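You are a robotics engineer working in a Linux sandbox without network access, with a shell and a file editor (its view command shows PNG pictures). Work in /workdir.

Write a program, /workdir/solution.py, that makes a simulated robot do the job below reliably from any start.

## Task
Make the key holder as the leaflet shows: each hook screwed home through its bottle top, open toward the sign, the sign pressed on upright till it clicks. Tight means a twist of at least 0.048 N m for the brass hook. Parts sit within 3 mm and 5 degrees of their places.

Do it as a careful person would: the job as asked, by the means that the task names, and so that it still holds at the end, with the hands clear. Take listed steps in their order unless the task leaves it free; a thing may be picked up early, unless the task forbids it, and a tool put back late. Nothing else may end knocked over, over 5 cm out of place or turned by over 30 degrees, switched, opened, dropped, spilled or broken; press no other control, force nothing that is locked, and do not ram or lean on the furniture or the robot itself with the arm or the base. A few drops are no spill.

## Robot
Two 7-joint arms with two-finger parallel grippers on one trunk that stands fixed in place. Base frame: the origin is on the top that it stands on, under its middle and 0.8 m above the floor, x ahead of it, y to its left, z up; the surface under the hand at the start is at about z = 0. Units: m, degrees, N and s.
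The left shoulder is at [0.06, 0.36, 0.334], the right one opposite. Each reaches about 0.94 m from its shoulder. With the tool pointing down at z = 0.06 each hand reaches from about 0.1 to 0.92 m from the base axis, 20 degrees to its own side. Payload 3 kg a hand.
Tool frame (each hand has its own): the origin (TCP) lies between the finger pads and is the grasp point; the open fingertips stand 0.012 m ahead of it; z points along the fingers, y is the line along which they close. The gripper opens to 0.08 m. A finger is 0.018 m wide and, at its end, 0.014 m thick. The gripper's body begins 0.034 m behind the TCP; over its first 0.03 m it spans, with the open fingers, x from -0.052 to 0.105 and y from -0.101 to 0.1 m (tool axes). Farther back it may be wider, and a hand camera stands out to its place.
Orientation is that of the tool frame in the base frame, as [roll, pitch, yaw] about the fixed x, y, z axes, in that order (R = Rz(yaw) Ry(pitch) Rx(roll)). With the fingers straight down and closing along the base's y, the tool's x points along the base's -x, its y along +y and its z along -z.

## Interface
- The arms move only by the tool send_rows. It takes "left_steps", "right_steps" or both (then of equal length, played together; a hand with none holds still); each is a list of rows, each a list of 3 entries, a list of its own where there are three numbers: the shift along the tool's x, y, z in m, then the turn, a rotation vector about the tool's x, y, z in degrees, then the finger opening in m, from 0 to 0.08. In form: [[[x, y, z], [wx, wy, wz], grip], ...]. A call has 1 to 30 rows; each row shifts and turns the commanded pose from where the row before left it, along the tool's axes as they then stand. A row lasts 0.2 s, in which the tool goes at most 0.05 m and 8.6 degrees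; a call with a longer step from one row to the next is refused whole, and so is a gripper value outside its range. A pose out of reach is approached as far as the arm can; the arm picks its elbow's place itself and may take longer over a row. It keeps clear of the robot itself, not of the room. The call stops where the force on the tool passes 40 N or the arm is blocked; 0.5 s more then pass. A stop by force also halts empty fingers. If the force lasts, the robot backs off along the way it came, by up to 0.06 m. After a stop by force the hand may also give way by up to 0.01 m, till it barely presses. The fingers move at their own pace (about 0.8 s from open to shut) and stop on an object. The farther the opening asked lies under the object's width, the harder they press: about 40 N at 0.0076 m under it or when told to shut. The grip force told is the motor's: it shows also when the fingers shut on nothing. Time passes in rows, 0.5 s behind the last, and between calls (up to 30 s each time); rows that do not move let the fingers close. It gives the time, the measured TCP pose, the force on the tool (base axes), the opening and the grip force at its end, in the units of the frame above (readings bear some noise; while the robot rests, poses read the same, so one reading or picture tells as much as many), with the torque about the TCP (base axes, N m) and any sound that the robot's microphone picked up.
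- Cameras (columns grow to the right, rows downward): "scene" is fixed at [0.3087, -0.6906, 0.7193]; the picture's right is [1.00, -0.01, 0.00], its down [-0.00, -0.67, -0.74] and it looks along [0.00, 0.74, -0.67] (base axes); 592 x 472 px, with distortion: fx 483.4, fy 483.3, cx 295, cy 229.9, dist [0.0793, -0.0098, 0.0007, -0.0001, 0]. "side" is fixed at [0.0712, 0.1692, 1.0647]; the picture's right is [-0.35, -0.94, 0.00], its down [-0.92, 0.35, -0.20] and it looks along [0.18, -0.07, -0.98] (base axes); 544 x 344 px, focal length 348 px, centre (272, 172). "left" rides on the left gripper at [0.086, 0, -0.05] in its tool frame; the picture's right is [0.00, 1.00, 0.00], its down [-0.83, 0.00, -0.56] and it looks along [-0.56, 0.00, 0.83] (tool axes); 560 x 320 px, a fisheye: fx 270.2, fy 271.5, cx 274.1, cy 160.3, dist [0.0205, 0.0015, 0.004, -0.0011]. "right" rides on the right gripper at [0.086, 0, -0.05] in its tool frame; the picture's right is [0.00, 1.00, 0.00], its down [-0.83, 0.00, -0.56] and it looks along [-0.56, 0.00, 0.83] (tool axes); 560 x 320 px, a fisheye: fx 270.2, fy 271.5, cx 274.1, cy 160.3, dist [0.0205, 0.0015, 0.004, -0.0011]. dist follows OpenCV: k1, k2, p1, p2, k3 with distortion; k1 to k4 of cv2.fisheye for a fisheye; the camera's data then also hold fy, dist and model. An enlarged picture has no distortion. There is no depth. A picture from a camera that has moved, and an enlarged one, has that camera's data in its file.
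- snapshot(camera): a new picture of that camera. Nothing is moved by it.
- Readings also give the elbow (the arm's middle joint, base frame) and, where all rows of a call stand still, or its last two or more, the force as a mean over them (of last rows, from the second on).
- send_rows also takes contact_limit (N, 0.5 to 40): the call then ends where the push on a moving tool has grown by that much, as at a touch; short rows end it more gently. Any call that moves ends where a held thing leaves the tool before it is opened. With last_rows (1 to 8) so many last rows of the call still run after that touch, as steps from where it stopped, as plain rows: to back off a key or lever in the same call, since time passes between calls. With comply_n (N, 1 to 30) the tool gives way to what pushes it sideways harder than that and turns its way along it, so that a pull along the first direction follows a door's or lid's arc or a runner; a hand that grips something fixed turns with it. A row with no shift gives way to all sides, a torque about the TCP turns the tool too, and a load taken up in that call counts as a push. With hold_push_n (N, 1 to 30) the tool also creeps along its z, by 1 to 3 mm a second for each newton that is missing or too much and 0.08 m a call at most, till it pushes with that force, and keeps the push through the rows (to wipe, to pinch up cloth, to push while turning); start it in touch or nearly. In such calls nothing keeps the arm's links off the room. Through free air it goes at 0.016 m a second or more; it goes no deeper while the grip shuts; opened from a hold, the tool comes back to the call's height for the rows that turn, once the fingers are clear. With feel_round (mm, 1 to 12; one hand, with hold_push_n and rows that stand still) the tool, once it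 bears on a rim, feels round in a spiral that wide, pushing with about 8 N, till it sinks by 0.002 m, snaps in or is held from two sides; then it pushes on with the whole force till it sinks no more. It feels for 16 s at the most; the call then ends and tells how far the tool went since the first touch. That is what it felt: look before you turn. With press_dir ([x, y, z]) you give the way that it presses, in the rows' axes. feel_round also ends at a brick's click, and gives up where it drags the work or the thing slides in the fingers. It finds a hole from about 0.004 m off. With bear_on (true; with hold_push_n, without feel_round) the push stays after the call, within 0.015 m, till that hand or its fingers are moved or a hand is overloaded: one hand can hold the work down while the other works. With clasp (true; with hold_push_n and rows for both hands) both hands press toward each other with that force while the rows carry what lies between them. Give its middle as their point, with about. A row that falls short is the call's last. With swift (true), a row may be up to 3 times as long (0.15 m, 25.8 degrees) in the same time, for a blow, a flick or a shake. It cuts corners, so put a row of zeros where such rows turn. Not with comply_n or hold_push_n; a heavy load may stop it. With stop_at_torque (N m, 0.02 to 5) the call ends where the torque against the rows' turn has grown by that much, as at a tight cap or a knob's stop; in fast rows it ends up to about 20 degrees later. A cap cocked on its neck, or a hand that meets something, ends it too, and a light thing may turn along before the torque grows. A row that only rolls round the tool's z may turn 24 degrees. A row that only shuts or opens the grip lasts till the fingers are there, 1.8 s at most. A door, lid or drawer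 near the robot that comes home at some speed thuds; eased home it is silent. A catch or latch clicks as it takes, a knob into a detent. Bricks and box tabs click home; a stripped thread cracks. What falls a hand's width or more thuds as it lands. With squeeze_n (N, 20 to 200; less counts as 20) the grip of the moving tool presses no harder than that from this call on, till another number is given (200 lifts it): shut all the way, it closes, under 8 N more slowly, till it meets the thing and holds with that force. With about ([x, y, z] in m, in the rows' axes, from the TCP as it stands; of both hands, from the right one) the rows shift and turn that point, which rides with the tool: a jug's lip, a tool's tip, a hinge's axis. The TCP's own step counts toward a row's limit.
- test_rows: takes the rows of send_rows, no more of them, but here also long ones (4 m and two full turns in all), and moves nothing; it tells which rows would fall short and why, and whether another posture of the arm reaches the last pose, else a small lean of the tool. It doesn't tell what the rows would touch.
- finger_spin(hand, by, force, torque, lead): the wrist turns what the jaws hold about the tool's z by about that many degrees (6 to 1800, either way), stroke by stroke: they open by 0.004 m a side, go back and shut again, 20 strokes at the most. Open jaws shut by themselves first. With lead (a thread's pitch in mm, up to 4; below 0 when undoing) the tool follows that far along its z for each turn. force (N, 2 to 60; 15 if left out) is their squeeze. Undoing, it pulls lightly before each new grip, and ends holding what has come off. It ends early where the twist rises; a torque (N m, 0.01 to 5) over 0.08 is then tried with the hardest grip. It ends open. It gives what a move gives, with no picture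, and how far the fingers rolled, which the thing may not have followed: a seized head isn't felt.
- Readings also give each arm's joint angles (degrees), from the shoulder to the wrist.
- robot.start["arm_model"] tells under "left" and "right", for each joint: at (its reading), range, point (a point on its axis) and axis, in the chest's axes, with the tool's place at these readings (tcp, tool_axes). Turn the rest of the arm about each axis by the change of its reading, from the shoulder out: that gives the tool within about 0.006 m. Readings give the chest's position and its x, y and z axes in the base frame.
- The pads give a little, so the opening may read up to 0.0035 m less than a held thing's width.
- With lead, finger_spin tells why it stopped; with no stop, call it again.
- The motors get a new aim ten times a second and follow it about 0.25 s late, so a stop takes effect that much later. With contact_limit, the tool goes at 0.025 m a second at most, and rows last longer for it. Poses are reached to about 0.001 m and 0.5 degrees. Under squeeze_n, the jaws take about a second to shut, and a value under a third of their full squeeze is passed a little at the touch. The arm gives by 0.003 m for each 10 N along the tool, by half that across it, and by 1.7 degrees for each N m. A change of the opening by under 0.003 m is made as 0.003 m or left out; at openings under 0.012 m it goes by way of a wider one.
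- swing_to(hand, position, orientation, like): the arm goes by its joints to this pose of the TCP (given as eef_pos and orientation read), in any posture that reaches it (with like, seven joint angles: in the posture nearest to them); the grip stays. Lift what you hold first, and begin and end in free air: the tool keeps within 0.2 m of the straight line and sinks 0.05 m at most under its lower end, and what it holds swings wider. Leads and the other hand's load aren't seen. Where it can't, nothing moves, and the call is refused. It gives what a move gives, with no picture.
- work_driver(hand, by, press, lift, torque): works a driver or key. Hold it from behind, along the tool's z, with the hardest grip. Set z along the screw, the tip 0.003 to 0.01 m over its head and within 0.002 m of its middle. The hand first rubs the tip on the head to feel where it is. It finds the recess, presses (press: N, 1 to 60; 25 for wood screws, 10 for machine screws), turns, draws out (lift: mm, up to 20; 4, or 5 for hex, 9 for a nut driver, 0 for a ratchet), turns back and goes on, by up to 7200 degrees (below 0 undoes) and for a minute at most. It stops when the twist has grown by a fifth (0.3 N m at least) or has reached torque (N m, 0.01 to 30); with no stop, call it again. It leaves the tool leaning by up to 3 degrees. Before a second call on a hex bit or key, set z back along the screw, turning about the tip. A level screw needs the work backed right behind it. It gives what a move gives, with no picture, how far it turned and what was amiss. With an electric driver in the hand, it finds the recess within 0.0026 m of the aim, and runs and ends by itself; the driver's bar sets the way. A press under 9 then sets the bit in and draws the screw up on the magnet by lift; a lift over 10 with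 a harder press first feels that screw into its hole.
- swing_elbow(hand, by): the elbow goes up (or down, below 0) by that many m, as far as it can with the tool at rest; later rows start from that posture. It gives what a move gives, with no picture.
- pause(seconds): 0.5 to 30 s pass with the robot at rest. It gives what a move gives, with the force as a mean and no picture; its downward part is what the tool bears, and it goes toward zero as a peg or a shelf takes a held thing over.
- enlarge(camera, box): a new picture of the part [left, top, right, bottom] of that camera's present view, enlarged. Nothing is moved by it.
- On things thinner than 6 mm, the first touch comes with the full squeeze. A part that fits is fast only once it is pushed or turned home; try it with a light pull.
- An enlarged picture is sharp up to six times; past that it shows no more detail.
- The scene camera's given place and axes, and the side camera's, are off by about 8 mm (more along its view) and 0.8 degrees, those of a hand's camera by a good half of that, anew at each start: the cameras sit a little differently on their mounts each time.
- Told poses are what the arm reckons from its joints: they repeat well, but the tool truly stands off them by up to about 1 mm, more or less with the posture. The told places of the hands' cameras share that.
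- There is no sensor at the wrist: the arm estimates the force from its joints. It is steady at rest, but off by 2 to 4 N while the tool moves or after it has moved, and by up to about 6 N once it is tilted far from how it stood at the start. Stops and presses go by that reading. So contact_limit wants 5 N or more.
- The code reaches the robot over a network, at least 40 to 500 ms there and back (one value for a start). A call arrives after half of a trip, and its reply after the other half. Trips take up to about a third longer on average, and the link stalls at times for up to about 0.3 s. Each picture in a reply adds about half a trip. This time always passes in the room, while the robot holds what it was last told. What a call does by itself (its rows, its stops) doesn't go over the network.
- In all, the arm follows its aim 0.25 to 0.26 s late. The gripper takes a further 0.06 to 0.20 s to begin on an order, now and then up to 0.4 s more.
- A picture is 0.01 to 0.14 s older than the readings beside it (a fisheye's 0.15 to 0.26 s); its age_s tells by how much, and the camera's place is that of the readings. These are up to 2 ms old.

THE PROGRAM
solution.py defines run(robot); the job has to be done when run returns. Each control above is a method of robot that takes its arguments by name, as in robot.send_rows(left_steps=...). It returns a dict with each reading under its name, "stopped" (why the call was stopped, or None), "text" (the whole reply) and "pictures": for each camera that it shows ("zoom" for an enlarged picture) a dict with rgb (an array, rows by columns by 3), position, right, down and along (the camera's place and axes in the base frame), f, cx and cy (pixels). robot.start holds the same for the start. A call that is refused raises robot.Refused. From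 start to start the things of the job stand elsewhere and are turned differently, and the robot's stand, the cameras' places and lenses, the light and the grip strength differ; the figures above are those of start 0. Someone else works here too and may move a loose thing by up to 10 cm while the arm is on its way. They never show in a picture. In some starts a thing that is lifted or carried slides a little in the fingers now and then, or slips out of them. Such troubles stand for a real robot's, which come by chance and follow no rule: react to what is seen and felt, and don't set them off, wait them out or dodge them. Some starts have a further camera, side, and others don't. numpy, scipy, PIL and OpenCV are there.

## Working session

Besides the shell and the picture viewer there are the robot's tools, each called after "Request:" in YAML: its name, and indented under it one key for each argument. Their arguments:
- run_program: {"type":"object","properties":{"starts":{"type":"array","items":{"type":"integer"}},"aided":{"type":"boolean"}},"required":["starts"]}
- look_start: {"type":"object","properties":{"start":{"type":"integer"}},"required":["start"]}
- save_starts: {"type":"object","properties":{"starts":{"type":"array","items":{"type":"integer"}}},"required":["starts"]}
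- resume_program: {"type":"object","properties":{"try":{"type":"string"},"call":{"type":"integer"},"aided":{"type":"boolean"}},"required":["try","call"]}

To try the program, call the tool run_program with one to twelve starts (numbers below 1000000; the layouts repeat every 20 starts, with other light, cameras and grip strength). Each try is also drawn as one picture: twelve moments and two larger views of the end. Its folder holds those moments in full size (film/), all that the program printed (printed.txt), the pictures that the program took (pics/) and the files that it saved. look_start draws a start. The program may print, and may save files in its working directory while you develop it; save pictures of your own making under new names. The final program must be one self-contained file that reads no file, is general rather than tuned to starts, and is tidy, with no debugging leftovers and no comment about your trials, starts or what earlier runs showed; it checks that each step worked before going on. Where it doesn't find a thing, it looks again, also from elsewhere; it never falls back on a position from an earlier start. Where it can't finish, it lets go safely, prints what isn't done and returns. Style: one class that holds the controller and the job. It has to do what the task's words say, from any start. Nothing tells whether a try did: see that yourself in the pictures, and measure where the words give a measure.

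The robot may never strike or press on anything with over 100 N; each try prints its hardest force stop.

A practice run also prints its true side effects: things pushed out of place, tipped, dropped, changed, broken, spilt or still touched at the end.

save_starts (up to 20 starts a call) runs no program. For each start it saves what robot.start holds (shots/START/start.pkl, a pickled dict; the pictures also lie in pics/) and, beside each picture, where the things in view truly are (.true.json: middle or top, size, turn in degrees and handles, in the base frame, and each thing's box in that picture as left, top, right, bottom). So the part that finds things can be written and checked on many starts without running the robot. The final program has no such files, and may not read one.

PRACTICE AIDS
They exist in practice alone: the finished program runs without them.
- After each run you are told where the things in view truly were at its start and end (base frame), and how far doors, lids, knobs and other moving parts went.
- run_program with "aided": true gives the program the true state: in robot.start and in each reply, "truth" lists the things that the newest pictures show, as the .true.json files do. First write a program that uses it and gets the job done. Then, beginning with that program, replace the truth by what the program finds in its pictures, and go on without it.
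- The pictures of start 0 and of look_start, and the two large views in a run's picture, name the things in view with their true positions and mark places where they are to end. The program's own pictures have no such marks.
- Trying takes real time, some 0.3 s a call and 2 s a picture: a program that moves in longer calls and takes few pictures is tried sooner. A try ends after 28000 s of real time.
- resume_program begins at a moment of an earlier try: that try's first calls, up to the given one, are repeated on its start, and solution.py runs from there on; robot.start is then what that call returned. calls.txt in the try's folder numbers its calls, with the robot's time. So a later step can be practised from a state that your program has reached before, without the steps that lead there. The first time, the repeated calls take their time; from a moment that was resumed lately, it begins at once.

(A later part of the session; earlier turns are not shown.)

View /workdir/runs/066_start317/film.png

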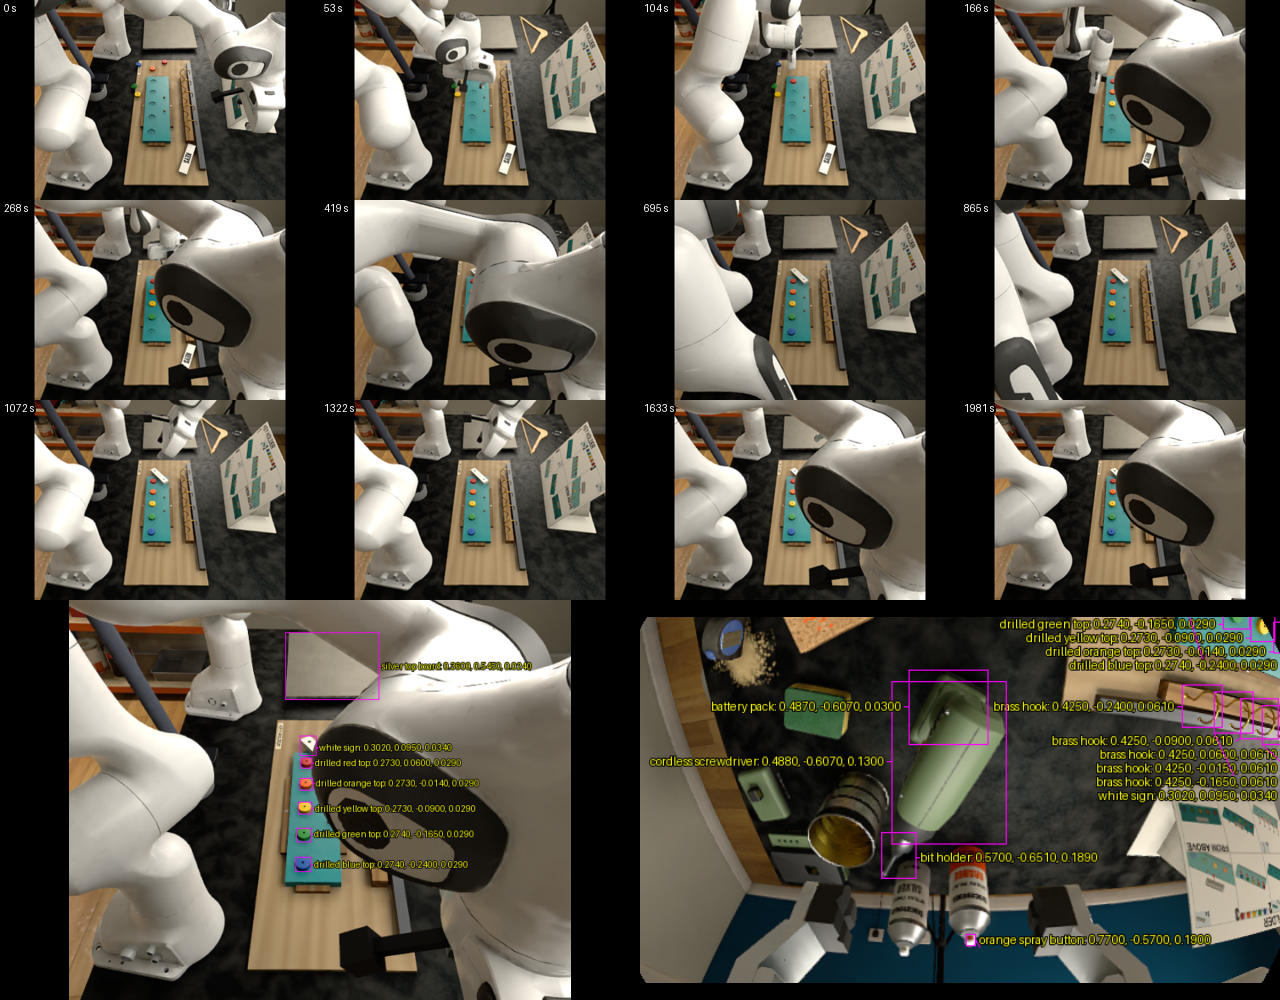

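```bash
cd /workdir; ls runs/066_start317/pics | head -100; cat runs/066_start317/printed.txt | head -50
```

```text
000_left.json
000_left.png
000_right.json
000_right.png
000_scene.json
000_scene.png
000_side.json
000_side.png
010_left.json
010_left.png
013_left.json
013_left.png
015_left.json
015_left.png
018_left.json
018_left.png
020_left.json
020_left.png
026_right.json
026_right.png
029_right.json
029_right.png
031_right.json
031_right.png
034_right.json
034_right.png
036_right.json
036_right.png
040_right.json
040_right.png
041_zoom.json
041_zoom.png
052_zoom.json
052_zoom.png
061_right.json
061_right.png
062_zoom.json
062_zoom.png
066_right.json
066_right.png
067_zoom.json
067_zoom.png
079_zoom.json
079_zoom.png
087_right.json
087_right.png
088_zoom.json
088_zoom.png
092_right.json
092_right.png
093_zoom.json
093_zoom.png
105_zoom.json
105_zoom.png
113_right.json
113_right.png
114_zoom.json
114_zoom.png
121_left.json
121_left.png
122_zoom.json
122_zoom.png
141_left.json
141_left.png
142_zoom.json
142_zoom.png
154_zoom.json
154_zoom.png
161_left.json
161_left.png
162_zoom.json
162_zoom.png
167_right.json
167_right.png
168_zoom.json
168_zoom.png
187_left.json
187_left.png
188_zoom.json
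188_zoom.png
199_zoom.json
199_zoom.png
205_left.json
205_left.png
206_zoom.json
206_zoom.png
211_right.json
211_right.png
228_right.json
228_right.png
243_left.json
243_left.png
245_left.json
245_left.png
247_left.json
247_left.png
252_right.json
252_right.png
254_right.json
254_right.png
A step went wrong: the sign left the fingers
A step went wrong: the sign doesn't show clearly
A step went wrong: the sign doesn't show clearly
A step went wrong: the sign doesn't show clearly
A step went wrong: the sign doesn't show clearly
A step went wrong: the sign doesn't show clearly
A step went wrong: the sign doesn't show clearly
A step went wrong: the sign doesn't show clearly
A step went wrong: the sign doesn't show clearly
A step went wrong: the sign doesn't show clearly
A step went wrong: the sign doesn't show clearly
Not done: the sign is not in place; the red hook is not in place; the orange hook is not in place; the yellow hook is not in place; the green hook is not in place; the blue hook is not in place.
```

```bash
cd /workdir; cat src/d_find.py; wc -l src/*.py solution.py
```

```text
    # ---- Finding the work ----

    def seat(self, colour):
        return self.plaque @ self.pose((SEAT_X, (2 - list(TOPS).index(colour)) * SEAT_PITCH, SEAT_FLOOR))

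    def sign_place(self):
        return self.plaque @ self.pose((SIGN_X, 0, PLAQUE[5]), -90 * UP)

    def place_of(self, name):
        return self.seat(name) if name in TOPS else self.sign_place()

    def loose(self):
        return [name for name in (*TOPS, 'sign') if name not in self.done]

    @staticmethod
    def title(name):
        return name + ' top' if name in TOPS else name

    def spot_plaque(self, picture):
        """The frame of the plaque, if a picture shows all of it."""
        step = 2 * MM
        view, cells = self.plan_view(picture, self.pose((0.4, 0, PLAQUE[5])), (0.7, 1.4), step)
        teal = cv2.morphologyEx((self.likeness(view, TEAL) > 0.5).astype(np.uint8), cv2.MORPH_OPEN, np.ones((5, 5)))
        for blob in cv2.findContours(teal, cv2.RETR_EXTERNAL, cv2.CHAIN_APPROX_SIMPLE)[0]:
            (column, row), sides, angle = cv2.minAreaRect(blob)
            if np.allclose(np.sort(sides) * step, (2 * PLAQUE[1], 2 * PLAQUE[3]), atol=0.02):
                heading = (angle + 90 * (sides[0] > sides[1]) + 90) % 180 - 90
                return self.pose(cells[0, 0] * (1, 1, 0) + (column * step, row * step, 0), heading * UP)
        return None

    def overview(self, hand, point):
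        """A picture straight down from high over a point of the table."""
        self.use(hand)
        self.travel(self.viewpoint(hand, np.r_[point, 0.0], 0.42, 180, 34), 0.08)
        return self.photo()

    def survey(self):
        """Finds the plaque, trues up both hand cameras on it and notes where the parts lie."""
        for hand in SIDE:
            self.hand = hand
            self.move(self.raised(self.aim[hand], max(0.0, PARK_HEIGHT - self.aim[hand][2, 3])))
            self.park()
        for point in ((0.33, 0.12), (0.33, -0.05), (0.33, 0.3), (0.45, 0.0)):
            picture = self.overview('left', point)
            self.plaque = self.spot_plaque(picture)
            if self.plaque is not None:
                break
        else:
            raise RuntimeError('the plaque is nowhere in sight')
        self.parts = {colour + ' hook': self.rack_place(colour) for colour in TOPS}
        self.calibrate(picture)
        self.calibrate(self.overview('right', self.carry(self.plaque, (0.03, -0.15, 0))[:2]))
        self.parts.update({colour + ' hook': self.rack_place(colour) for colour in TOPS})
        return True

    def calibrate(self, overview):
        """Finds how the hand's camera truly sits from views of the pilot holes, then reads its overview."""
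        hand, side, pictures = self.hand, SIDE[self.hand], []
        for along, heading, lean in ((-0.03, 180, 30), (-0.07, 180, 0), (-0.03, 180 - 80 * side, 0),
                                     (-0.01, 180 - 160 * side, 0)):
            target = self.carry(self.plaque, (SEAT_X, along * side, SEAT_FLOOR))
            self.travel(self.viewpoint(hand, target, 0.23, self.heading_of(self.plaque) + heading, lean))
            pictures.append(self.photo())
        holes = np.array([self.between(self.plaque, self.seat(colour))[:3, 3] for colour in TOPS])
        plaque, change = self.plaque, np.zeros(10)

        def trued(change):
            error = self.pose(change[:3] * MM, change[3:6])
            return ([{**picture, 'eye': self.told_camera(picture) @ error} for picture in pictures], error,
                    plaque @ self.pose(change[6:9] * MM, change[9] * UP))

        def misses(change):
            views, _, frame = trued(change)
            return np.concatenate([self.project(views[view], self.carry(frame, hole)) - pixel
                                   for view, hole, pixel in seen] + [0.2 * change / (5, 5, 5, 1, 1, 1, 9, 9, 0.7, 3)])

        for leeway in (0.013, 0.004):
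            views, _, frame = trued(change)
            seen = [(view, hole, self.find_hole(views[view], point, PILOT_RADIUS, leeway, TEAL))
                    for view in range(len(views)) for hole, point in zip(holes, self.carry(frame, holes))
                    if self.in_view(views[view], point)]
            seen = [sighting for sighting in seen if sighting[2] is not None]
            change = least_squares(misses, change, loss='soft_l1', f_scale=0.4).x
        if len(seen) < 9 or np.median(np.abs(misses(change))) > 0.5:
            raise RuntimeError("the plaque's seats don't show")
        _, self.mount_error[hand], self.plaque = trued(change)
        self.notice({**overview, 'eye': self.told_camera(overview) @ self.mount_error[hand]}, self.loose())

    def resting(self, name, point, heading=0.0):
        """The pose in which a part whose middle is over a point most likely lies."""
        x, y, _ = self.carry(np.linalg.inv(self.plaque), point)
        over = np.array([x - np.clip(x, *BOARD[:2]), y - np.clip(y, *BOARD[2:4]), 0.0])
        beyond = np.linalg.norm(over)
        if 0 < beyond < 0.013 and name in TOPS:
            middle = self.pose((x, y, 0.012), 30 * np.cross(UP, over / beyond))
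            return self.plaque @ middle @ self.pose((0, 0, -TOP_HEIGHT / 2))
        on_plaque = abs(x) < PLAQUE[1] and abs(y) < PLAQUE[3]
        height = PLAQUE[5] if on_plaque else BOARD[5] if beyond < 0.005 else 0.0
        return self.plaque @ self.pose((x, y, height), (heading - self.heading_of(self.plaque)) * UP)

    def spot_top(self, view, cells, colour, step):
        """How well a plan view shows a round patch of a top's colour that stands out all round, and at which cell."""
        patch = cv2.filter2D(view.astype(np.float32), -1, self.disc(round(0.012 / step)))
        tinted = cv2.filter2D(self.likeness(view, TOPS[colour]), -1, self.disc(round(0.013 / step)))
        inside, smooth = self.contrast({'rgb': patch}), cv2.GaussianBlur(self.contrast({'rgb': view}), (0, 0), 1)
        steps = [np.linalg.norm(np.roll(smooth, np.round(shift[:2]).astype(int), (0, 1)) - inside, axis=2)
                 for shift in self.ring(0.025 / step, count=16)]
        score = tinted * self.likeness(patch, TOPS[colour]) * np.tanh(np.sort(steps, 0)[1:5].mean(0) / 25)
        return score.max(), cells.reshape(-1, 3)[score.argmax()], 0.0

    def spot_sign(self, view, cells, step):
        """How well a plan view shows a white bar with a dark word between its ends, at which cell and heading."""
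        lab, side = self.contrast({'rgb': view}), max(view.shape) + 40
        brightest = np.percentile(lab[..., 0], 99)
        best = (0.0, None, 0.0)
        for heading in range(0, 180, 6):
            turn = cv2.getRotationMatrix2D((view.shape[1] / 2, view.shape[0] / 2), heading, 1)
            turn[:, 2] += (side - np.array(view.shape[1::-1])) / 2
            turned = cv2.warpAffine(lab, turn, (side, side))

            def patch(x, y, length, width):
                mean = cv2.blur(turned, (round(length / step), round(width / step)))
                return np.roll(mean, (-round(y / step), -round(x / step)), (0, 1))

            ends = np.array([patch(x, 0, 0.03, 0.018) for x in (-0.04, 0.04)])
            around = np.array([patch(0, y, 0.1, 0.01) for y in (-0.03, 0.03)]
                              + [patch(x, 0, 0.01, 0.022) for x in (-0.075, 0.075)])
            light, word = ends[..., 0].min(0), patch(0, 0, 0.038, 0.018)[..., 0]
            score = (np.clip(2.5 * light / brightest - 1, 0, 1)
                     * np.clip(2 - np.hypot(ends[..., 1], ends[..., 2]).max(0) / 12, 0, 1)
                     * np.tanh(np.linalg.norm(around - ends.mean(0), axis=3).min(0) / 10)
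                     * np.tanh((light - word) / 8) * np.clip(5 * word / (light + 1) - 1.7, 0, 1))
            if score.max() > best[0]:
                row, column = np.unravel_index(score.argmax(), score.shape)
                shift = np.r_[cv2.invertAffineTransform(turn) @ (column, row, 1) * step, 0]
                best = (score.max(), cells[0, 0] + self.plaque[:3, :3] @ shift, heading + self.heading_of(self.plaque))
        return best

    def notice(self, picture, names):
        """Notes where a wide picture shows some parts. Returns the names of those that it shows."""
        step, height, shown = 2 * MM, 0.018, []
        view, cells = self.plan_view(picture, self.plaque @ self.pose((WATCHED_X, 0, height)), WATCHED, step)
        eye = picture['eye'][:3, 3]
        view[(np.linalg.norm(cells - eye, axis=2) > 2.4 * eye[2]) | ~self.in_view(picture, cells)] = 0
        for name in names:
            score, point, heading = (self.spot_top(view, cells, name, step) if name in TOPS
                                     else self.spot_sign(view, cells, step))
            known = self.parts.get(name)
            # A faint likeness is enough to find a lost part, but doesn't outweigh where one is known to be.
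            if score < (0.42 if known is None else 0.6):
                continue
            face = self.resting(name, point)[2, 3] + (0.008 if name in TOPS else SIGN[5])
            pose = self.resting(name, eye + (point - eye) * (eye[2] - face) / (eye[2] - point[2]), heading)
            doubt = 0.01 + 0.006 * np.linalg.norm((point - eye)[:2]) / eye[2]
            if known is None or (np.linalg.norm((pose - known)[:2, 3]) > doubt and self.in_view(picture, known[:3, 3])):
                self.parts[name] = pose
            if np.linalg.norm((pose - self.parts[name])[:2, 3]) <= doubt:
                shown.append(name)
        return shown

    def overviews(self):
        """Wide pictures from several places, one by one; after a vain look they begin at another one."""
        side = SIDE[self.hand or 'left']
        places = np.array([(0.03, 0.1), (0.03, 0.3), (0.12, 0.0), (0.03, -0.1), (0.03, -0.3), (-0.03, 0.0)])
        for x, y in np.roll(places, -len(self.vain_views), 0):
            hand = 'left' if (y or 1) * side > 0 else 'right'
            yield self.overview(hand, self.carry(self.plaque, (x, y * side, 0))[:2])

    def search(self, name):
        self.parts.pop(name, None)
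        if not any(name in self.notice(picture, self.loose()) for picture in self.overviews()):
            raise RuntimeError(f'the {self.title(name)} is nowhere in sight')

    def near_seat(self, colour, pose):
        return np.linalg.norm((pose - self.seat(colour))[:2, 3]) < 0.012

    def measure(self, name):
        """Looks closely at a part from where the hand is. Tells whether its pose is now known well."""
        before = self.parts[name]
        wide = self.photo()
        self.notice(wide, [other for other in self.loose() if other in TOPS])
        # A sighting farther off stands only if the part doesn't show where it was.
        guess = self.parts[name] if np.linalg.norm((self.parts[name] - before)[:2, 3]) < 0.025 else before
        if name in TOPS:
            picture = self.photo(self.carry(guess, self.ring(0.03, TOP_HEIGHT / 2, 8)))
            pose = self.fit_top(picture, name, guess, 0.012, 42, (20, 20, 5, 30, 30, 0.01), self.near_seat(name, guess))
        else:
            level = self.pose(guess[:3, 3] * (1, 1, 0), self.heading_of(guess) * UP)
            guesses = [guess] + [level @ self.pose(height * UP, (*tilt, 0)) for height, *tilt in SIGN_LIES]
            pose = self.fit_sign(wide, guesses, (5, 5, 3, 15, 5, 5))
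        if pose is not None:
            self.parts[name] = pose
        return pose is not None

    91 src/a_head.py
   358 src/b_control.py
   391 src/c_camera.py
   194 src/d_find.py
   356 src/e_job.py
   336 src/f_hook.py
    96 src/g_run.py
  1822 solution.py
  3644 total
```

```bash
cd /workdir; ls runs/066_start317/pics | grep png | tail -n +42 | tr '\n' ' '; echo; cat tmp/m.sh; bash tmp/m.sh runs/066_start317/pics 3 560 205_left 206_zoom 211_right 228_right 243_left 245_left 247_left 252_right 254_right 258_right 262_right 264_right
```

```text
205_left.png 206_zoom.png 211_right.png 228_right.png 243_left.png 245_left.png 247_left.png 252_right.png 254_right.png 258_right.png 262_right.png 264_right.png 267_right.png 272_left.png 274_left.png 277_right.png 281_right.png 284_left.png 288_right.png 291_right.png 293_right.png 296_right.png 299_right.png 302_right.png 304_right.png 308_right.png 312_right.png 314_right.png 317_right.png 320_left.png 323_left.png 326_right.png 329_right.png 332_left.png 336_right.png 339_right.png 341_right.png 344_right.png 346_right.png 350_right.png 352_right.png 357_left.png 360_left.png 362_left.png 368_right.png 371_left.png 373_left.png 376_right.png 380_right.png 383_left.png 386_right.png 389_right.png 391_right.png 395_right.png 397_right.png 400_right.png 402_right.png 405_right.png 408_right.png 410_right.png 414_right.png 418_left.png 420_left.png 423_right.png 426_right.png 430_left.png 433_right.png 436_right.png 438_right.png 441_right.png 443_right.png 447_right.png 449_right.png 452_right.png 455_right.png 457_right.png 460_right.png 463_left.png 466_left.png 469_right.png 472_right.png 475_left.png 478_right.png 481_right.png 484_right.png 487_right.png 489_right.png 492_right.png 494_right.png 498_right.png 505_left.png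 508_left.png 512_right.png 515_left.png 517_left.png 520_right.png 524_right.png 527_left.png 530_right.png 533_right.png 535_right.png 538_right.png 540_right.png 544_right.png 546_right.png 549_right.png 552_right.png 554_right.png 557_right.png 560_left.png 562_left.png 566_right.png 570_right.png 573_right.png 576_right.png 579_right.png 581_right.png 584_right.png 586_right.png 589_right.png 591_right.png 594_right.png 597_right.png 600_right.png 603_right.png 606_left.png 608_left.png 611_right.png 614_right.png 617_left.png 620_right.png 624_right.png 626_right.png 629_right.png 631_right.png 634_right.png 636_right.png 640_right.png 643_right.png 645_right.png 648_right.png 652_left.png 654_left.png 657_right.png 660_right.png 663_left.png 666_right.png 669_right.png 671_right.png 674_right.png 676_right.png 680_right.png 682_right.png 686_right.png 689_right.png 691_right.png 694_right.png 698_left.png 700_left.png 703_right.png 706_right.png 710_left.png 713_right.png 716_right.png 718_right.png 721_right.png 723_right.png 726_right.png 728_right.png 731_right.png 734_right.png 736_right.png 739_right.png 743_left.png 745_left.png 748_right.png 751_right.png 754_left.png 757_right.png 760_right.png 762_right.png 765_right.png 767_right.png 770_right.png 772_right.png 775_right.png 781_left.png 783_left.png 787_right.png 790_left.png 792_left.png 796_right.png 799_right.png 802_left.png 805_right.png 808_right.png 811_right.png 814_right.png 816_right.png 819_right.png 821_right.png 824_right.png 827_right.png 829_right.png 832_right.png 835_left.png 837_left.png 840_right.png 843_right.png 846_left.png 850_right.png 853_right.png 855_right.png 858_right.png 860_right.png 863_right.png 865_right.png 868_right.png 873_left.png 
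#!/bin/bash
# usage: m.sh dir cols width names...
D=$1; C=$2; W=$3; shift 3
python3 - "$D" "$C" "$W" "$@" <<'P'
import sys,cv2,numpy as np,glob
D,C,W=sys.argv[1],int(sys.argv[2]),int(sys.argv[3]); ims=[]
for n in sys.argv[4:]:
  for f in sorted(glob.glob(f'{D}/{n}.png')):
    i=cv2.imread(f)
    if 'scene' not in f and 'film' not in f and '_side' not in f and 'dbg' not in f: i=i[::-1,::-1].copy()
    if W: i=cv2.resize(i,(W,int(i.shape[0]*W/i.shape[1])),interpolation=cv2.INTER_AREA)
    cv2.putText(i,f.split('/')[-1][:-4] if '*' not in D else f.split('/')[1][4:],(4,16),0,0.55,(255,0,255),2); ims.append(i)
H=max(i.shape[0] for i in ims); Wd=max(i.shape[1] for i in ims); R=(len(ims)+C-1)//C
M=np.zeros((R*H,C*Wd,3),np.uint8)
for k,i in enumerate(ims): M[k//C*H:k//C*H+i.shape[0],k%C*Wd:k%C*Wd+i.shape[1]]=i
cv2.imwrite('/workdir/tmp/a.png',M)
P
```

```bash
cd /workdir; cat src/a_head.py; cat src/e_job.py
```

```text
"""Makes the key holder: tops into their seats, the sign onto its pegs, the hooks screwed home.

Poses are 4 x 4 matrices, lengths are metres and angles degrees. The plaque's frame lies on the
table under its middle, with x toward the hook rack and y toward the red seat.
"""
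import re

import cv2
import numpy as np
from scipy.optimize import least_squares
from scipy.spatial.transform import Rotation

MM = 0.001
UP = np.array([0.0, 0.0, 1.0])

# The arms: side of the trunk, and the turn that the last joint allows, counted from straight out.
SIDE, OTHER = {'left': 1, 'right': -1}, {'left': 'right', 'right': 'left'}
WRIST_RANGE = {'left': (-29, 299), 'right': (61, 389)}
WRIST_BACK, WRIST_ASIDE = 0.207, 0.088
ARM_SPAN = (0.2, 0.705)
UPRIGHT_RADIUS = 0.091
PARK_OUT, PARK_ASIDE, PARK_HEIGHT = 0.37, 0.24, 0.38
PARK_JOINTS = [-33, -20, 0, 133, 0, 67, -33]
FINGERTIP = 0.012
GAP = 0.038
GOES, IN_A_ROW = 12, 4
LEANS = (0, 15, -15, 30, -30, 40, 50)
FINE_LEANS = LEANS + (-37, -22, -7, 7, 22, 35, 43, 46, 48, 52, 54, 57)

# Solids as (x from, x to, y from, y to, z from, z to): the hand in the tool's frame, ...
HAND = [(-0.022, 0.022, -0.102, 0.102, -0.11, -0.034), (-0.032, 0.032, -0.06, 0.06, -0.11, -0.06),
        (-0.052, -0.026, -0.016, 0.016, -0.081, -0.046), (0.068, 0.095, -0.022, 0.022, -0.085, -0.049),
        (0.032, 0.106, -0.022, 0.022, -0.095, -0.06)]
FOREARM = (-0.06, 0.06, -0.06, 0.06, -0.30, -0.12)
# ... in the plaque's frame the board with what is fixed on it ...
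BOARD = (-0.11, 0.18, -0.35, 0.35, 0.0, 0.009)
PLAQUE = (-0.055, 0.055, -0.19, 0.19, 0.009, 0.027)
RACK = (0.115, 0.145, -0.19, 0.19, 0.009, 0.032)
FITTINGS = [(-0.069, 0.069, -0.115, 0.115, 0.009, 0.018), (-0.034, 0.034, -0.205, 0.205, 0.009, 0.018),
            (0.154, 0.175, -0.3, 0.3, 0.009, 0.033), (0.028, 0.036, 0.036, 0.044, 0.027, 0.035),
            (0.028, 0.036, -0.044, -0.036, 0.027, 0.035), RACK]
# ... and the room left to the things on either side of the board, and to the leaflet that leans behind it.
KEEP_OUT = [(0.09, 0.7, -1.0, -0.455, 0.0, 0.23), (-0.11, 0.09, -1.0, -0.48, 0.0, 0.035),
            (-0.085, 0.025, -0.48, -0.417, 0.0, 0.022), (-0.095, 0.7, 0.433, 1.0, 0.0, 0.032)]
LEAFLET, LEAFLET_X, LEAFLET_LEAN = (0.0, 0.3, -0.25, 0.5, -0.1, 0.315), 0.215, 28
# The part of the table in which loose parts are looked for: its middle's x and its size.
WATCHED_X, WATCHED = 0.025, np.array([0.48, 0.94])

# The leaflet's order of the tops, with each one's hue, the leeway of that hue and its least saturation.
TOPS = {'red': (0, 11, 0.25), 'orange': (22, 7, 0.4), 'yellow': (56, 15, 0.2),
        'green': (126, 19, 0.18), 'blue': (224, 20, 0.15)}
TEAL, BRASS, WOOD = (178, 16, 0.25), (46, 12, 0.5), (30, 14, 0.2)
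SEAT_X, SEAT_PITCH, SEAT_FLOOR, SEAT_RADIUS, PILOT_RADIUS = -0.022, 0.075, 0.023, 0.016, 0.0019
TOP_RADIUS, TOP_HEIGHT, TOP_HOLE, TOP_GRIP = 0.015, 0.012, 0.0025, 0.0173
TOP_PROFILE = [(0.0149, 0.0), (0.0147, 0.011), (0.01455, 0.0116), (0.0137, 0.012)]

SIGN = (-0.06, 0.06, -0.015, 0.015, 0.0, 0.014)
SIGN_X, SIGN_GRIP = 0.032, 0.016
# How it can lie, flat or over an edge of the board: its height, and its tilts about its length and its width.
SIGN_LIES = [(0.009, 0, 0), (0.0, 0, 0), (0.006, 22, 0), (0.006, -22, 0), (0.009, 0, 9), (0.009, 0, -9)]
PEG_Y = 0.04
PEG_PROFILE = [(0.004, 0.0), (0.004, 0.006), (0.00275, 0.008)]
LETTERS = [np.array(outline) * MM for outline in (
    [(-20.5, 10.3), (-20.5, -10.2), (-16.4, -10.2), (-16.4, -0.6), (-14.3, -10.2), (-10.2, -10.2), (-12.8, 0.9),
     (-10.5, 10.3), (-14.6, 10.3), (-16.4, 2.4), (-16.4, 10.3)],
    [(-9.3, 10.3), (-9.3, -10.2), (-0.9, -10.2), (-0.9, -6.2), (-5.2, -6.2), (-5.2, -1.5), (-1.3, -1.5), (-1.3, 2.4),
     (-5.2, 2.4), (-5.2, 6.3), (-1.1, 6.3), (-1.1, 10.3)],
    [(-0.2, 10.3), (2.9, -3.3), (2.9, -10.2), (6.7, -10.2), (6.7, -3.3), (9.9, 10.3), (5.9, 10.3), (4.8, 3.6),
     (3.7, 10.3)],
    [(15.4, 10.5), (12.8, 10.0), (11.4, 8.8), (10.6, 6.8), (10.7, 4.0), (11.7, 1.6), (15.9, -2.8), (16.5, -4.3),
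     (16.4, -6.2), (15.5, -6.9), (14.5, -6.1), (14.5, -2.6), (10.6, -2.6), (10.7, -6.0), (11.3, -8.3), (13.0, -9.9),
     (15.7, -10.5), (18.3, -9.9), (19.7, -8.5), (20.5, -5.9), (20.5, -2.8), (19.4, -0.2), (15.2, 4.1), (14.4, 5.9),
     (15.3, 7.0), (16.3, 6.3), (16.4, 4.4), (20.4, 4.4), (20.2, 6.9), (19.4, 8.8), (17.8, 10.1)])]

# A hook, from the top of its loop down, with x the way that it is open.
RACK_X, HOOK_RACKED, HOOK_SET, HOOK_HOME = 0.13, 0.108, 0.113, 0.11
HOOK_LOOP = (-0.025, 0.025, -0.005, 0.005, -0.046, 0.002)
HOOK_SHANK = (-0.005, 0.005, -0.005, 0.005, -0.096, -0.046)
WIRE_RADIUS, HOOK_TIP = 0.00165, np.array([0.0, 0.0, -0.0968])
WIRE = np.array([(x, 0, z) for x, z in (
    (21.5, -31), (22.6, -20.5), (20.1, -12.5), (14.5, -5), (5.3, -1), (-4.2, -0.5), (-13.2, -4.2), (-19.7, -11),
    (-22.7, -20), (-22.5, -29), (-18.2, -37.7), (-3.5, -49.7), (0, -55.7), (0, -73))]) * MM
COLLAR_PROFILE = [(0.00165, -0.073), (0.0048, -0.0752), (0.0048, -0.076)]
THREAD_PROFILE = [(0.00175, -0.085), (0.00175, -0.0928), (0.0001, -0.0968)]
NUDGES = np.array([(x, y, 0) for x, y in (
    (0, 0), (0, 0), (1.5, 0), (-1.5, 0), (0, 1.5), (0, -1.5), (3, 0), (-3, 0))]) * MM
DIPS = np.array([(x, y, 0) for x, y in ((0, 0), (-1.3, 0), (1.3, 0), (0, -1.3), (0, 1.3))]) * MM
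OVERRUN = 0.01
HALF_TURNS, PAST_HOME, CLEAR_OF_LOOP, HOOK_GAP = 12, 8, 0.06, 0.02
HANDING_OVER = (0.38, 0.0, 0.26)

    # ---- Picking up and putting down ----

    def top_holds(self, pose, leans, fine):
        """The ways to hold a top: the tool's pose, the cost, and its lean to the top if it can be seated held so."""
        axis, middle, holds = pose[:3, 2], self.carry(pose, TOP_HEIGHT / 2 * UP), []
        rises = (0, 0.0012, 0.0024) if fine and self.tilt_of(pose) > 8 else (0,)
        for lean, heading in self.combinations(leans, range(0, 360, 5 if fine else 15)):
            ahead, aside = self.pose(turn=heading * UP)[:3, :2].T
            across = -np.degrees(np.arctan2(axis @ aside, axis[2]))
            for roll in {int(np.clip(across, -most, most) / 3) * 3 for most in ((0, 6, 9, 12) if fine else (0, 9))}:
                tool = self.pose(turn=roll * ahead) @ self.downward((0, 0, 0), heading, lean)
                x, y, z = axis @ tool[:3, :3]
                skew, slant = abs(np.degrees(np.arcsin(y))), np.degrees(np.arctan2(x, -z))
                steep = max(0.0, abs(slant) / 45 - 1)
                height = TOP_GRIP - TOP_HEIGHT / 2 - 0.002 * steep - 0.0045 * np.clip((skew - 5) / 10, 0, 1)
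                tool[:3, 3] = middle + height * tool[:3, :3] @ (x, 0, z) / np.hypot(x, z)
                awkward = max(slant, -2 * slant) / 45 + skew / 12
                kind = round(slant / 5) * 5 if skew < 5 and -4 < slant < 34 else None
                holds += [(self.raised(self.backed(tool, 0.008 * steep), rise), awkward + rise / 0.0015, kind)
                          for rise in rises]
        return holds

    def sign_holds(self, pose, leans, fine):
        """The ways to hold the sign: the tool's pose, the cost, and which end it holds if it can be mounted held so."""
        rolls = (0, 8, -8, 16, -16) if self.tilt_of(pose) > 8 else (0,)
        ends = [(SEAT_PITCH / 2, 180), (-SEAT_PITCH / 2, 0), (0, 0), (0, 180)]
        ends += self.combinations((-0.048, -0.02, 0.02, 0.048), (0, 180)).tolist() if fine else []
        return [(pose @ self.downward((along, 0, SIGN_GRIP + rise + abs(lean) * 0.04 * MM), heading, lean)
                 @ self.pose(turn=(roll, 0, 0)), max(lean, -2 * lean) / 45 + abs(roll) / 16 + rise / 0.004,
                 (heading, rise) if abs(along) == SEAT_PITCH / 2 and lean == roll == 0 else None)
                for along, heading in ends
                for lean, roll, rise in self.combinations(leans, rolls, (0, 0.002, 0.004))]

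    def approaches(self, tool, points, obstacles, upright=False):
        """For each hand that can come to a pose: the cost, the hand and the poses of its last stretch."""
        poses = [self.raised(tool, rise) if upright else self.backed(tool, rise) for rise in (0.055, 0.025, 0.0)]
        strains = {hand: max(self.strain(hand, pose) for pose in poses) for hand in SIDE}
        if min(strains.values()) == np.inf:
            return []
        room = min(self.room(pose, points, obstacles) for pose in poses)
        if room < 1.2 * MM:
            return []
        cost = max(0.0, 1 - room / 0.005) * 2 + self.tilt_of(tool) / 60
        return [(cost + strain, hand, poses) for hand, strain in strains.items() if strain < np.inf]

    def settings(self, name, in_hand, place):
        """The ways to bring a part, held so, to a place; a top may lie there turned any way."""
        obstacles, points = self.obstacles(but=name), self.body(GAP)
        tool = self.pose(-place[:3, 3]) @ place @ np.linalg.inv(in_hand)
        return [way for heading in (range(0, 360, 15) if name in TOPS else (0,))
                for way in self.approaches(self.pose(place[:3, 3], heading * UP) @ tool, points, obstacles, True)]

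    def grasps(self, name, pose, leans=LEANS, fine=False):
        """The ways to pick up a part: cost, hand, poses, and whether it can go straight to its place from there."""
        obstacles, points = self.obstacles(but=name), self.body(GAP)
        place, onward, ways = self.raised(self.place_of(name), 0.003 * (name in TOPS)), {None: []}, []
        setbacks = self.setbacks(place)
        for tool, awkward, kind in (self.top_holds if name in TOPS else self.sign_holds)(pose, leans, fine):
            blocked = sum(np.linalg.norm((tool - other)[:2, 3]) < 0.012 and abs(tool[:3, 1] @ other[:3, 1]) > 0.95
                          for other in self.blocked_grasps)
            for cost, hand, poses in self.approaches(tool, points, obstacles) if blocked < 3 else []:
                if kind not in onward:
                    onward[kind] = self.settings(name, self.between(tool, pose), place)
                rest = min([way[0] for way in onward[kind] if way[1] == hand] + [2.5])
                ways.append((cost + awkward + 3 * blocked + setbacks[hand] + rest + self.effort(hand, poses[0]),
                             hand, poses, rest < 2.5))
        return ways

    def effort(self, hand, tool):
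        turn = abs(self.wrist(hand, tool)[1] - self.wrist(hand, self.aim[hand])[1])
        return turn / 900 + 0.3 * (not self.close(self.aim[hand], tool, 0.015, 20))

    def faces_camera(self, name):
        pose = self.parts[name]
        toward = (self.aim[self.hand] @ self.mount[self.hand] - pose)[:3, 3]
        return toward @ pose[:3, 2] > 0.5 * np.linalg.norm(toward)

    def come_to(self, name):
        """Brings a hand over a part and looks till it is sure of it. Returns the grasp; None if it is in its place."""
        exact = False
        for detours in range(8):
            if name not in self.parts:
                self.search(name)
            way = self.first_in_reach(self.grasps(name, self.parts[name]))
            if way is None and exact:
                way = self.first_in_reach(self.grasps(name, self.parts[name], FINE_LEANS, fine=True))
            if way is None:
                exact = self.slide_free(name) if exact else self.measure_from_above(name)
            elif exact and self.close(self.aim[self.hand], way[2][0], 0.015, 20):
                return way
            elif exact and detours > 3:
                self.travel(way[2][0], 0.06)
                return way
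            else:
                self.travel(way[2][0], 0.06)
                if self.faces_camera(name):
                    exact = self.measure(name)
                if not exact:
                    exact = self.measure_from_above(name)
            if exact and self.in_place(name):
                return None
        raise RuntimeError(f"the {self.title(name)} doesn't show clearly")

    def pick_up(self, name, above, near, grasp):
        self.opening[self.hand] = GAP
        self.move(above, 0.02)
        self.settle_at(near)
        if self.feel_to(grasp, 0.004, enough=0.0015) > 0.003:
            self.blocked_grasps.append(grasp)
            self.move(above, 0.02)
            raise RuntimeError(f'the fingers met something at the {self.title(name)}')
        self.set_opening(0.0, squeeze_n=25 if name in TOPS else 40)
        if not 0.026 < self.width() < 0.034:
            self.set_opening(GAP)
            self.move(above, 0.02)
            raise RuntimeError(f'the fingers missed the {self.title(name)}')
        self.held = (name, self.between(self.measured(self.hand), self.parts[name]), self.width())
        self.move(self.raised(near, 0.004), 0.015)

    def slides(self, name, start, obstacles):
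        """The cost and the shift of each slide that takes a part, lying flat, to where it can be picked up."""
        solid, ways = np.array(self.shape(name)[0][0][:4]), []
        core = (self.ring(TOP_RADIUS - 0.003, 0.006, 16) if name in TOPS
                else self.filled((*(solid - 0.003 * np.sign(solid)), 0.006, 0.006), 0.01))
        for shift in np.vstack([self.ring(length, count=24) for length in (0.015, 0.03, 0.05, 0.07, 0.1, 0.13)]):
            end = self.pose(shift) @ start
            astray = np.abs(self.between(self.plaque, end)[:2, 3] - (WATCHED_X, 0)) > WATCHED / 2 - 0.03
            if astray.any() or any(abs(self.resting(name, point)[2, 3] - start[2, 3]) > MM
                                   for point in end[:3, 3] + self.ring(0.012, count=4)):
                continue
            room = min(self.room(self.pose(shift * share) @ start, core, obstacles) for share in np.linspace(0.2, 1, 5))
            if room > MM:
                onward = min([way[0] for way in self.grasps(name, end, (0, 30))] + [np.inf])
                ways.append((onward + 20 * np.linalg.norm(shift) + max(0.0, 2 - room / 0.002), shift))
        return sorted([way for way in ways if way[0] < np.inf], key=lambda way: way[0])

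    def presses(self, point, shut, obstacles):
        """The best ways to set the lowest edge of the shut fingers down at or near a point: cost, hand and poses."""
        ways = []
        for aside in np.vstack([np.zeros(3), self.ring(0.005, count=4)]):
            for lean, heading in self.combinations((-30, -15, 0, 15, 30, 38, 46), range(0, 360, 15)):
                tool = self.downward(point + aside, heading, lean) @ self.pose((0.009 * np.sign(lean), 0, -FINGERTIP))
                ways += [(cost + 60 * np.linalg.norm(aside) + abs(lean) / 20, hand, poses)
                         for cost, hand, poses in self.approaches(tool, shut, obstacles, True)]
        return sorted(ways, key=lambda way: way[0])[:150]

    def slide_free(self, name):
        """Slides a part that the fingers can't get round to a place where they can. Tells if it was then measured."""
        lying, obstacles, shut = self.parts[name], self.obstacles(but=name), self.body(0.0)
        floor = min((0.0, BOARD[5], PLAQUE[5]), key=lambda height: abs(height - lying[2, 3]))
        flat = self.pose((*lying[:2, 3], floor), self.heading_of(lying) * UP)
        slides, ways = self.slides(name, flat, obstacles), []
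        for cost, hand, poses in self.presses(self.carry(flat, self.shape(name)[0][0][5] * UP), shut, obstacles):
            for onward, shift in slides:
                slid = [self.pose(shift * share) @ poses[-1] for share in (0.5, 1)]
                slid.append(self.backed(slid[-1], 0.055))
                strain = max(self.strain(hand, pose) for pose in slid)
                if strain < 0.7 and all(self.room(pose, shut, obstacles) > 0.002 for pose in slid):
                    ways.append((cost + onward + 2 * strain, hand, poses + slid, shift))
                    break
        way = self.first_in_reach(ways)
        if way is None:
            raise RuntimeError(f'no hand can get at the {self.title(name)}')
        _, hand, (above, _, touch, *_), shift = way
        self.travel(above, 0.0)
        self.settle_at(self.raised(touch, 0.012))
        self.feel_to(self.raised(touch, -0.004), 0.0015, enough=0.005)
        if self.measured(hand)[2, 3] > touch[2, 3] - 0.003:
            self.move(self.pose(shift) @ self.aim[hand], 0.004, hold_push_n=6, press_dir=(-touch[2, :3]).tolist(),
                      contact_limit=15)
            self.aim[hand] = self.measured(hand)
            self.parts[name] = self.pose((self.aim[hand] - touch)[:3, 3] * (1, 1, 0)) @ flat
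        self.move(self.backed(self.aim[hand], 0.055), 0.02)
        return self.measure_from_above(name)

    def measure_from_above(self, name):
        """Looks closely at a part with the camera well over it, each time from a side not tried lately.

        Tells whether it shows; if it doesn't, and wasn't seen elsewhere, its place is forgotten.
        """
        before = self.parts[name]
        obstacles, points = self.obstacles(), self.body(0.08)
        sides = self.combinations((0, 0.05), range(0, 360, 30), (0, 17, 34, 55))
        views = [(hand, self.viewpoint(hand, before[:3, 3], 0.17 + far, heading, lean), abs(lean - 30) / 40 + 25 * far)
                 for hand in SIDE for far, heading, lean in sides]
        way = self.first_in_reach([(cost + self.strain(hand, tool) + self.effort(hand, tool)
                                    + sum(self.close(tool, other, 0.1, 45) for other in self.vain_views), hand, [tool])
                                   for hand, tool, cost in views if self.room(tool, points, obstacles) > 0.016])
        if way is not None:
            self.travel(way[2][0], 0.08)
            if self.measure(name):
                return True
            self.vain_views.append(way[2][0])
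        if np.linalg.norm((self.parts[name] - before)[:2, 3]) < 0.008:
            del self.parts[name]
        return False

    def in_place(self, name):
        pose, place = self.parts[name], self.place_of(name)
        off = self.between(place, pose)
        if name in TOPS:
            return np.linalg.norm(off[:2, 3]) < 0.006 and abs(off[2, 3]) < 0.003 and self.tilt_of(pose) < 3.5
        return np.linalg.norm(off[:2, 3]) < 0.005 and abs(off[2, 3]) < 0.003 and np.linalg.norm(self.turn_of(off)) < 3

    def let_go(self, pose):
        """Opens the fingers round a part that now rests in a pose, and draws the hand back."""
        name, self.held = self.held[0], None
        self.parts[name] = pose
        self.set_opening(GAP)
        self.move(self.backed(self.aim[self.hand], 0.055), 0.03, rest=2)

    def spare_places(self, name):
        """Free places where a part can be put down to be taken anew."""
        if name in TOPS:
            places = [self.pose((0.028, y, PLAQUE[5])) for y in (-0.15, -0.1, 0.1, 0.15)]
            places += [self.pose((x, y, BOARD[5])) for x in (-0.05, 0.05) for y in (-0.25, 0.25)]
        else:
            places = [self.pose((x, y, BOARD[5]), heading * UP) for x in (-0.02, 0.06) for y in (-0.275, 0.275)
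                      for heading in range(0, 360, 30)]
        points = self.filled(self.shape(name)[0][0], 0.012)
        obstacles = self.obstacles(but=name)
        return [self.plaque @ place for place in places
                if self.room(self.raised(self.plaque @ place, 0.007), points, obstacles) > 0.006]

    def put_down(self):
        """Sets the held part down where a hand can take it well and bring it to its place."""
        name, in_hand, _ = self.held
        now = self.aim[self.hand] @ in_hand
        bottom = self.filled(self.shape(name)[0][0][:4] + (0, 0), 1)
        ways = []
        for place in self.spare_places(name):
            onward = None
            for share in (0, 0.5, 1) if self.tilt_of(now) > 8 else (0,):
                askew = self.pose(turn=share * self.swing(now[:3, 2]) @ now[:3, :3])
                askew = self.raised(askew, -self.carry(askew, bottom * (0.8 if name in TOPS else 1))[:, 2].min())
                level = place if name not in TOPS else self.pose(place[:3, 3])
                for cost, hand, poses in self.settings(name, in_hand, level @ askew):
                    if hand == self.hand:
                        if onward is None:
                            onward = min([way[0] for way in self.grasps(name, place, (0,))] + [9.0])
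                        ways.append((cost + onward + share + np.linalg.norm((place - now)[:3, 3])
                                     + self.effort(hand, poses[0]), hand, poses, place))
        way = self.first_in_reach(ways)
        if way is None:
            raise RuntimeError(f'there is no room to put the {self.title(name)} down')
        _, near, rest = way[2]
        self.travel(near)
        self.feel_to(self.raised(rest, -0.004), 0.003, enough=0.006)
        self.let_go(way[3])

    def bring(self, place, height):
        """Carries the held part to a height over a place. Tells whether the hand can get there."""
        name, in_hand, _ = self.held
        way = self.first_in_reach([(cost + self.effort(hand, poses[0]), hand, poses) for cost, hand, poses
                                   in self.settings(name, in_hand, place) if hand == self.hand])
        if way is not None:
            self.travel(self.raised(way[2][-1], height))
        return way is not None

    # ---- The tops ----

    def seat_top(self, colour):
        """One go at putting a top into its seat. Tells whether it is seen to sit there."""
        way = self.come_to(colour)
        if way is None:
            return True
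        self.pick_up(colour, *way[2])
        if not (way[3] and self.bring(self.raised(self.seat(colour), 0.003), 0.035) and self.lower_top(colour)):
            self.put_down()
            return False
        return self.measure(colour) and self.in_place(colour)

    def lower_top(self, colour):
        """Looks at the held top over its seat and sets it in. Tells whether both showed well enough for that."""
        guess = self.aim[self.hand] @ self.held[1]
        around = self.ring(0.022, 0.006, 8)
        picture = self.photo(np.vstack([self.carry(guess, around), self.carry(self.seat(colour), around)]))
        top = self.fit_top(picture, colour, guess, 0.008, 24, (4, 4, 3, 10, 10, 0.01))
        seat = self.fit_seat(picture, colour)
        if top is None or seat is None:
            return False
        level = self.pose(turn=-self.swing(top[:3, 2])) @ top
        level[:3, 3] = seat[:3, 3]
        goal = level @ self.between(top, picture['tool'])
        self.held = (colour, self.between(picture['tool'], top), self.held[2])
        if self.strain(self.hand, goal) == np.inf or self.room(
                self.raised(goal, 0.004), self.body(GAP), self.obstacles()) < 0.002:
            return False
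        self.settle_at(self.raised(goal, 0.009))
        self.feel_to(self.raised(goal, -0.001), 0.0012, enough=0.0035)
        # Fingertips that open while they lie on the plaque can catch on the seat's rim.
        self.move(self.raised(self.aim[self.hand], 0.002))
        self.let_go(seat)
        return True

    # ---- The sign ----

    def mount_sign(self, name):
        """One go at putting the sign on its pegs and pressing it home. Tells whether it clicked."""
        way = self.come_to(name)
        if way is not None:
            self.pick_up(name, *way[2])
            if not (way[3] and self.lower_sign()):
                self.put_down()
                return False
            if not (self.measure(name) and self.in_place(name)):
                return False
        return self.press_sign()

    def lower_sign(self):
        """Looks at the held sign and the pegs beside it, and sets it on them. Tells whether that could be done."""
        place, self.clicked = self.sign_place(), False
        way = self.first_in_reach([way for way in self.settings('sign', self.held[1], place) if way[1] == self.hand])
        if way is None:
            return False
        for aside, height in ((0.058, 0.05), (0.07, 0.04), (0.05, 0.035)):
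            self.travel(self.pose(self.plaque[:3, :3] @ (-aside, 0, height)) @ way[2][-1])
            picture = self.photo()
            sign = self.fit_sign(picture, [picture['tool'] @ self.held[1]], (5, 2, 3, 2, 10, 2))
            pegs = self.fit_pegs(self.photo(self.carry(place, self.filled((-0.052, 0.052, -0.01, 0.01, 0, 0.008), 1))))
            if sign is not None and pegs is not None:
                break
        else:
            return False
        self.held = ('sign', self.between(picture['tool'], sign), self.held[2])
        goal = pegs @ np.linalg.inv(self.held[1])
        if self.strain(self.hand, goal) == np.inf or self.room(goal, self.body(GAP), self.obstacles()) < 0.002:
            return False
        self.move(self.raised(goal, 0.04), 0.02)
        self.settle_at(self.raised(goal, 0.013))
        self.feel_to(self.raised(goal, -0.001), 0.0012, enough=0.0035)
        self.let_go(pegs)
        return True

    def press_sign(self):
        """Presses on the sign's middle with the shut fingers. Tells whether it clicked or lay home under full force."""
        face = self.carry(self.sign_place(), (0, 0, SIGN[5] + FINGERTIP))
        obstacles, points = self.obstacles(but='sign'), self.body(0.0)
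        way = self.first_in_reach([way for heading in (0, 180) for way in self.approaches(
            self.downward(face, self.heading_of(self.plaque) + heading), points, obstacles)])
        if way is None:
            return False
        above, _, touch = way[2]
        self.travel(above)
        self.set_opening(0.0, squeeze_n=40)
        self.settle_at(self.raised(touch, 0.011))
        self.feel_to(self.raised(touch, -0.003), 0.002, enough=0.006)
        for _ in range(18):
            full_force = self.reading[self.hand + '_wrist_force'][2] > 34
            if self.clicked or full_force:
                break
            self.move(self.raised(self.aim[self.hand], -MM), rest=1, contact_limit=40)
        home = full_force and (self.measured(self.hand) - touch)[2, 3] < MM
        self.move(above, 0.02, rest=1)
        return self.clicked or home
```

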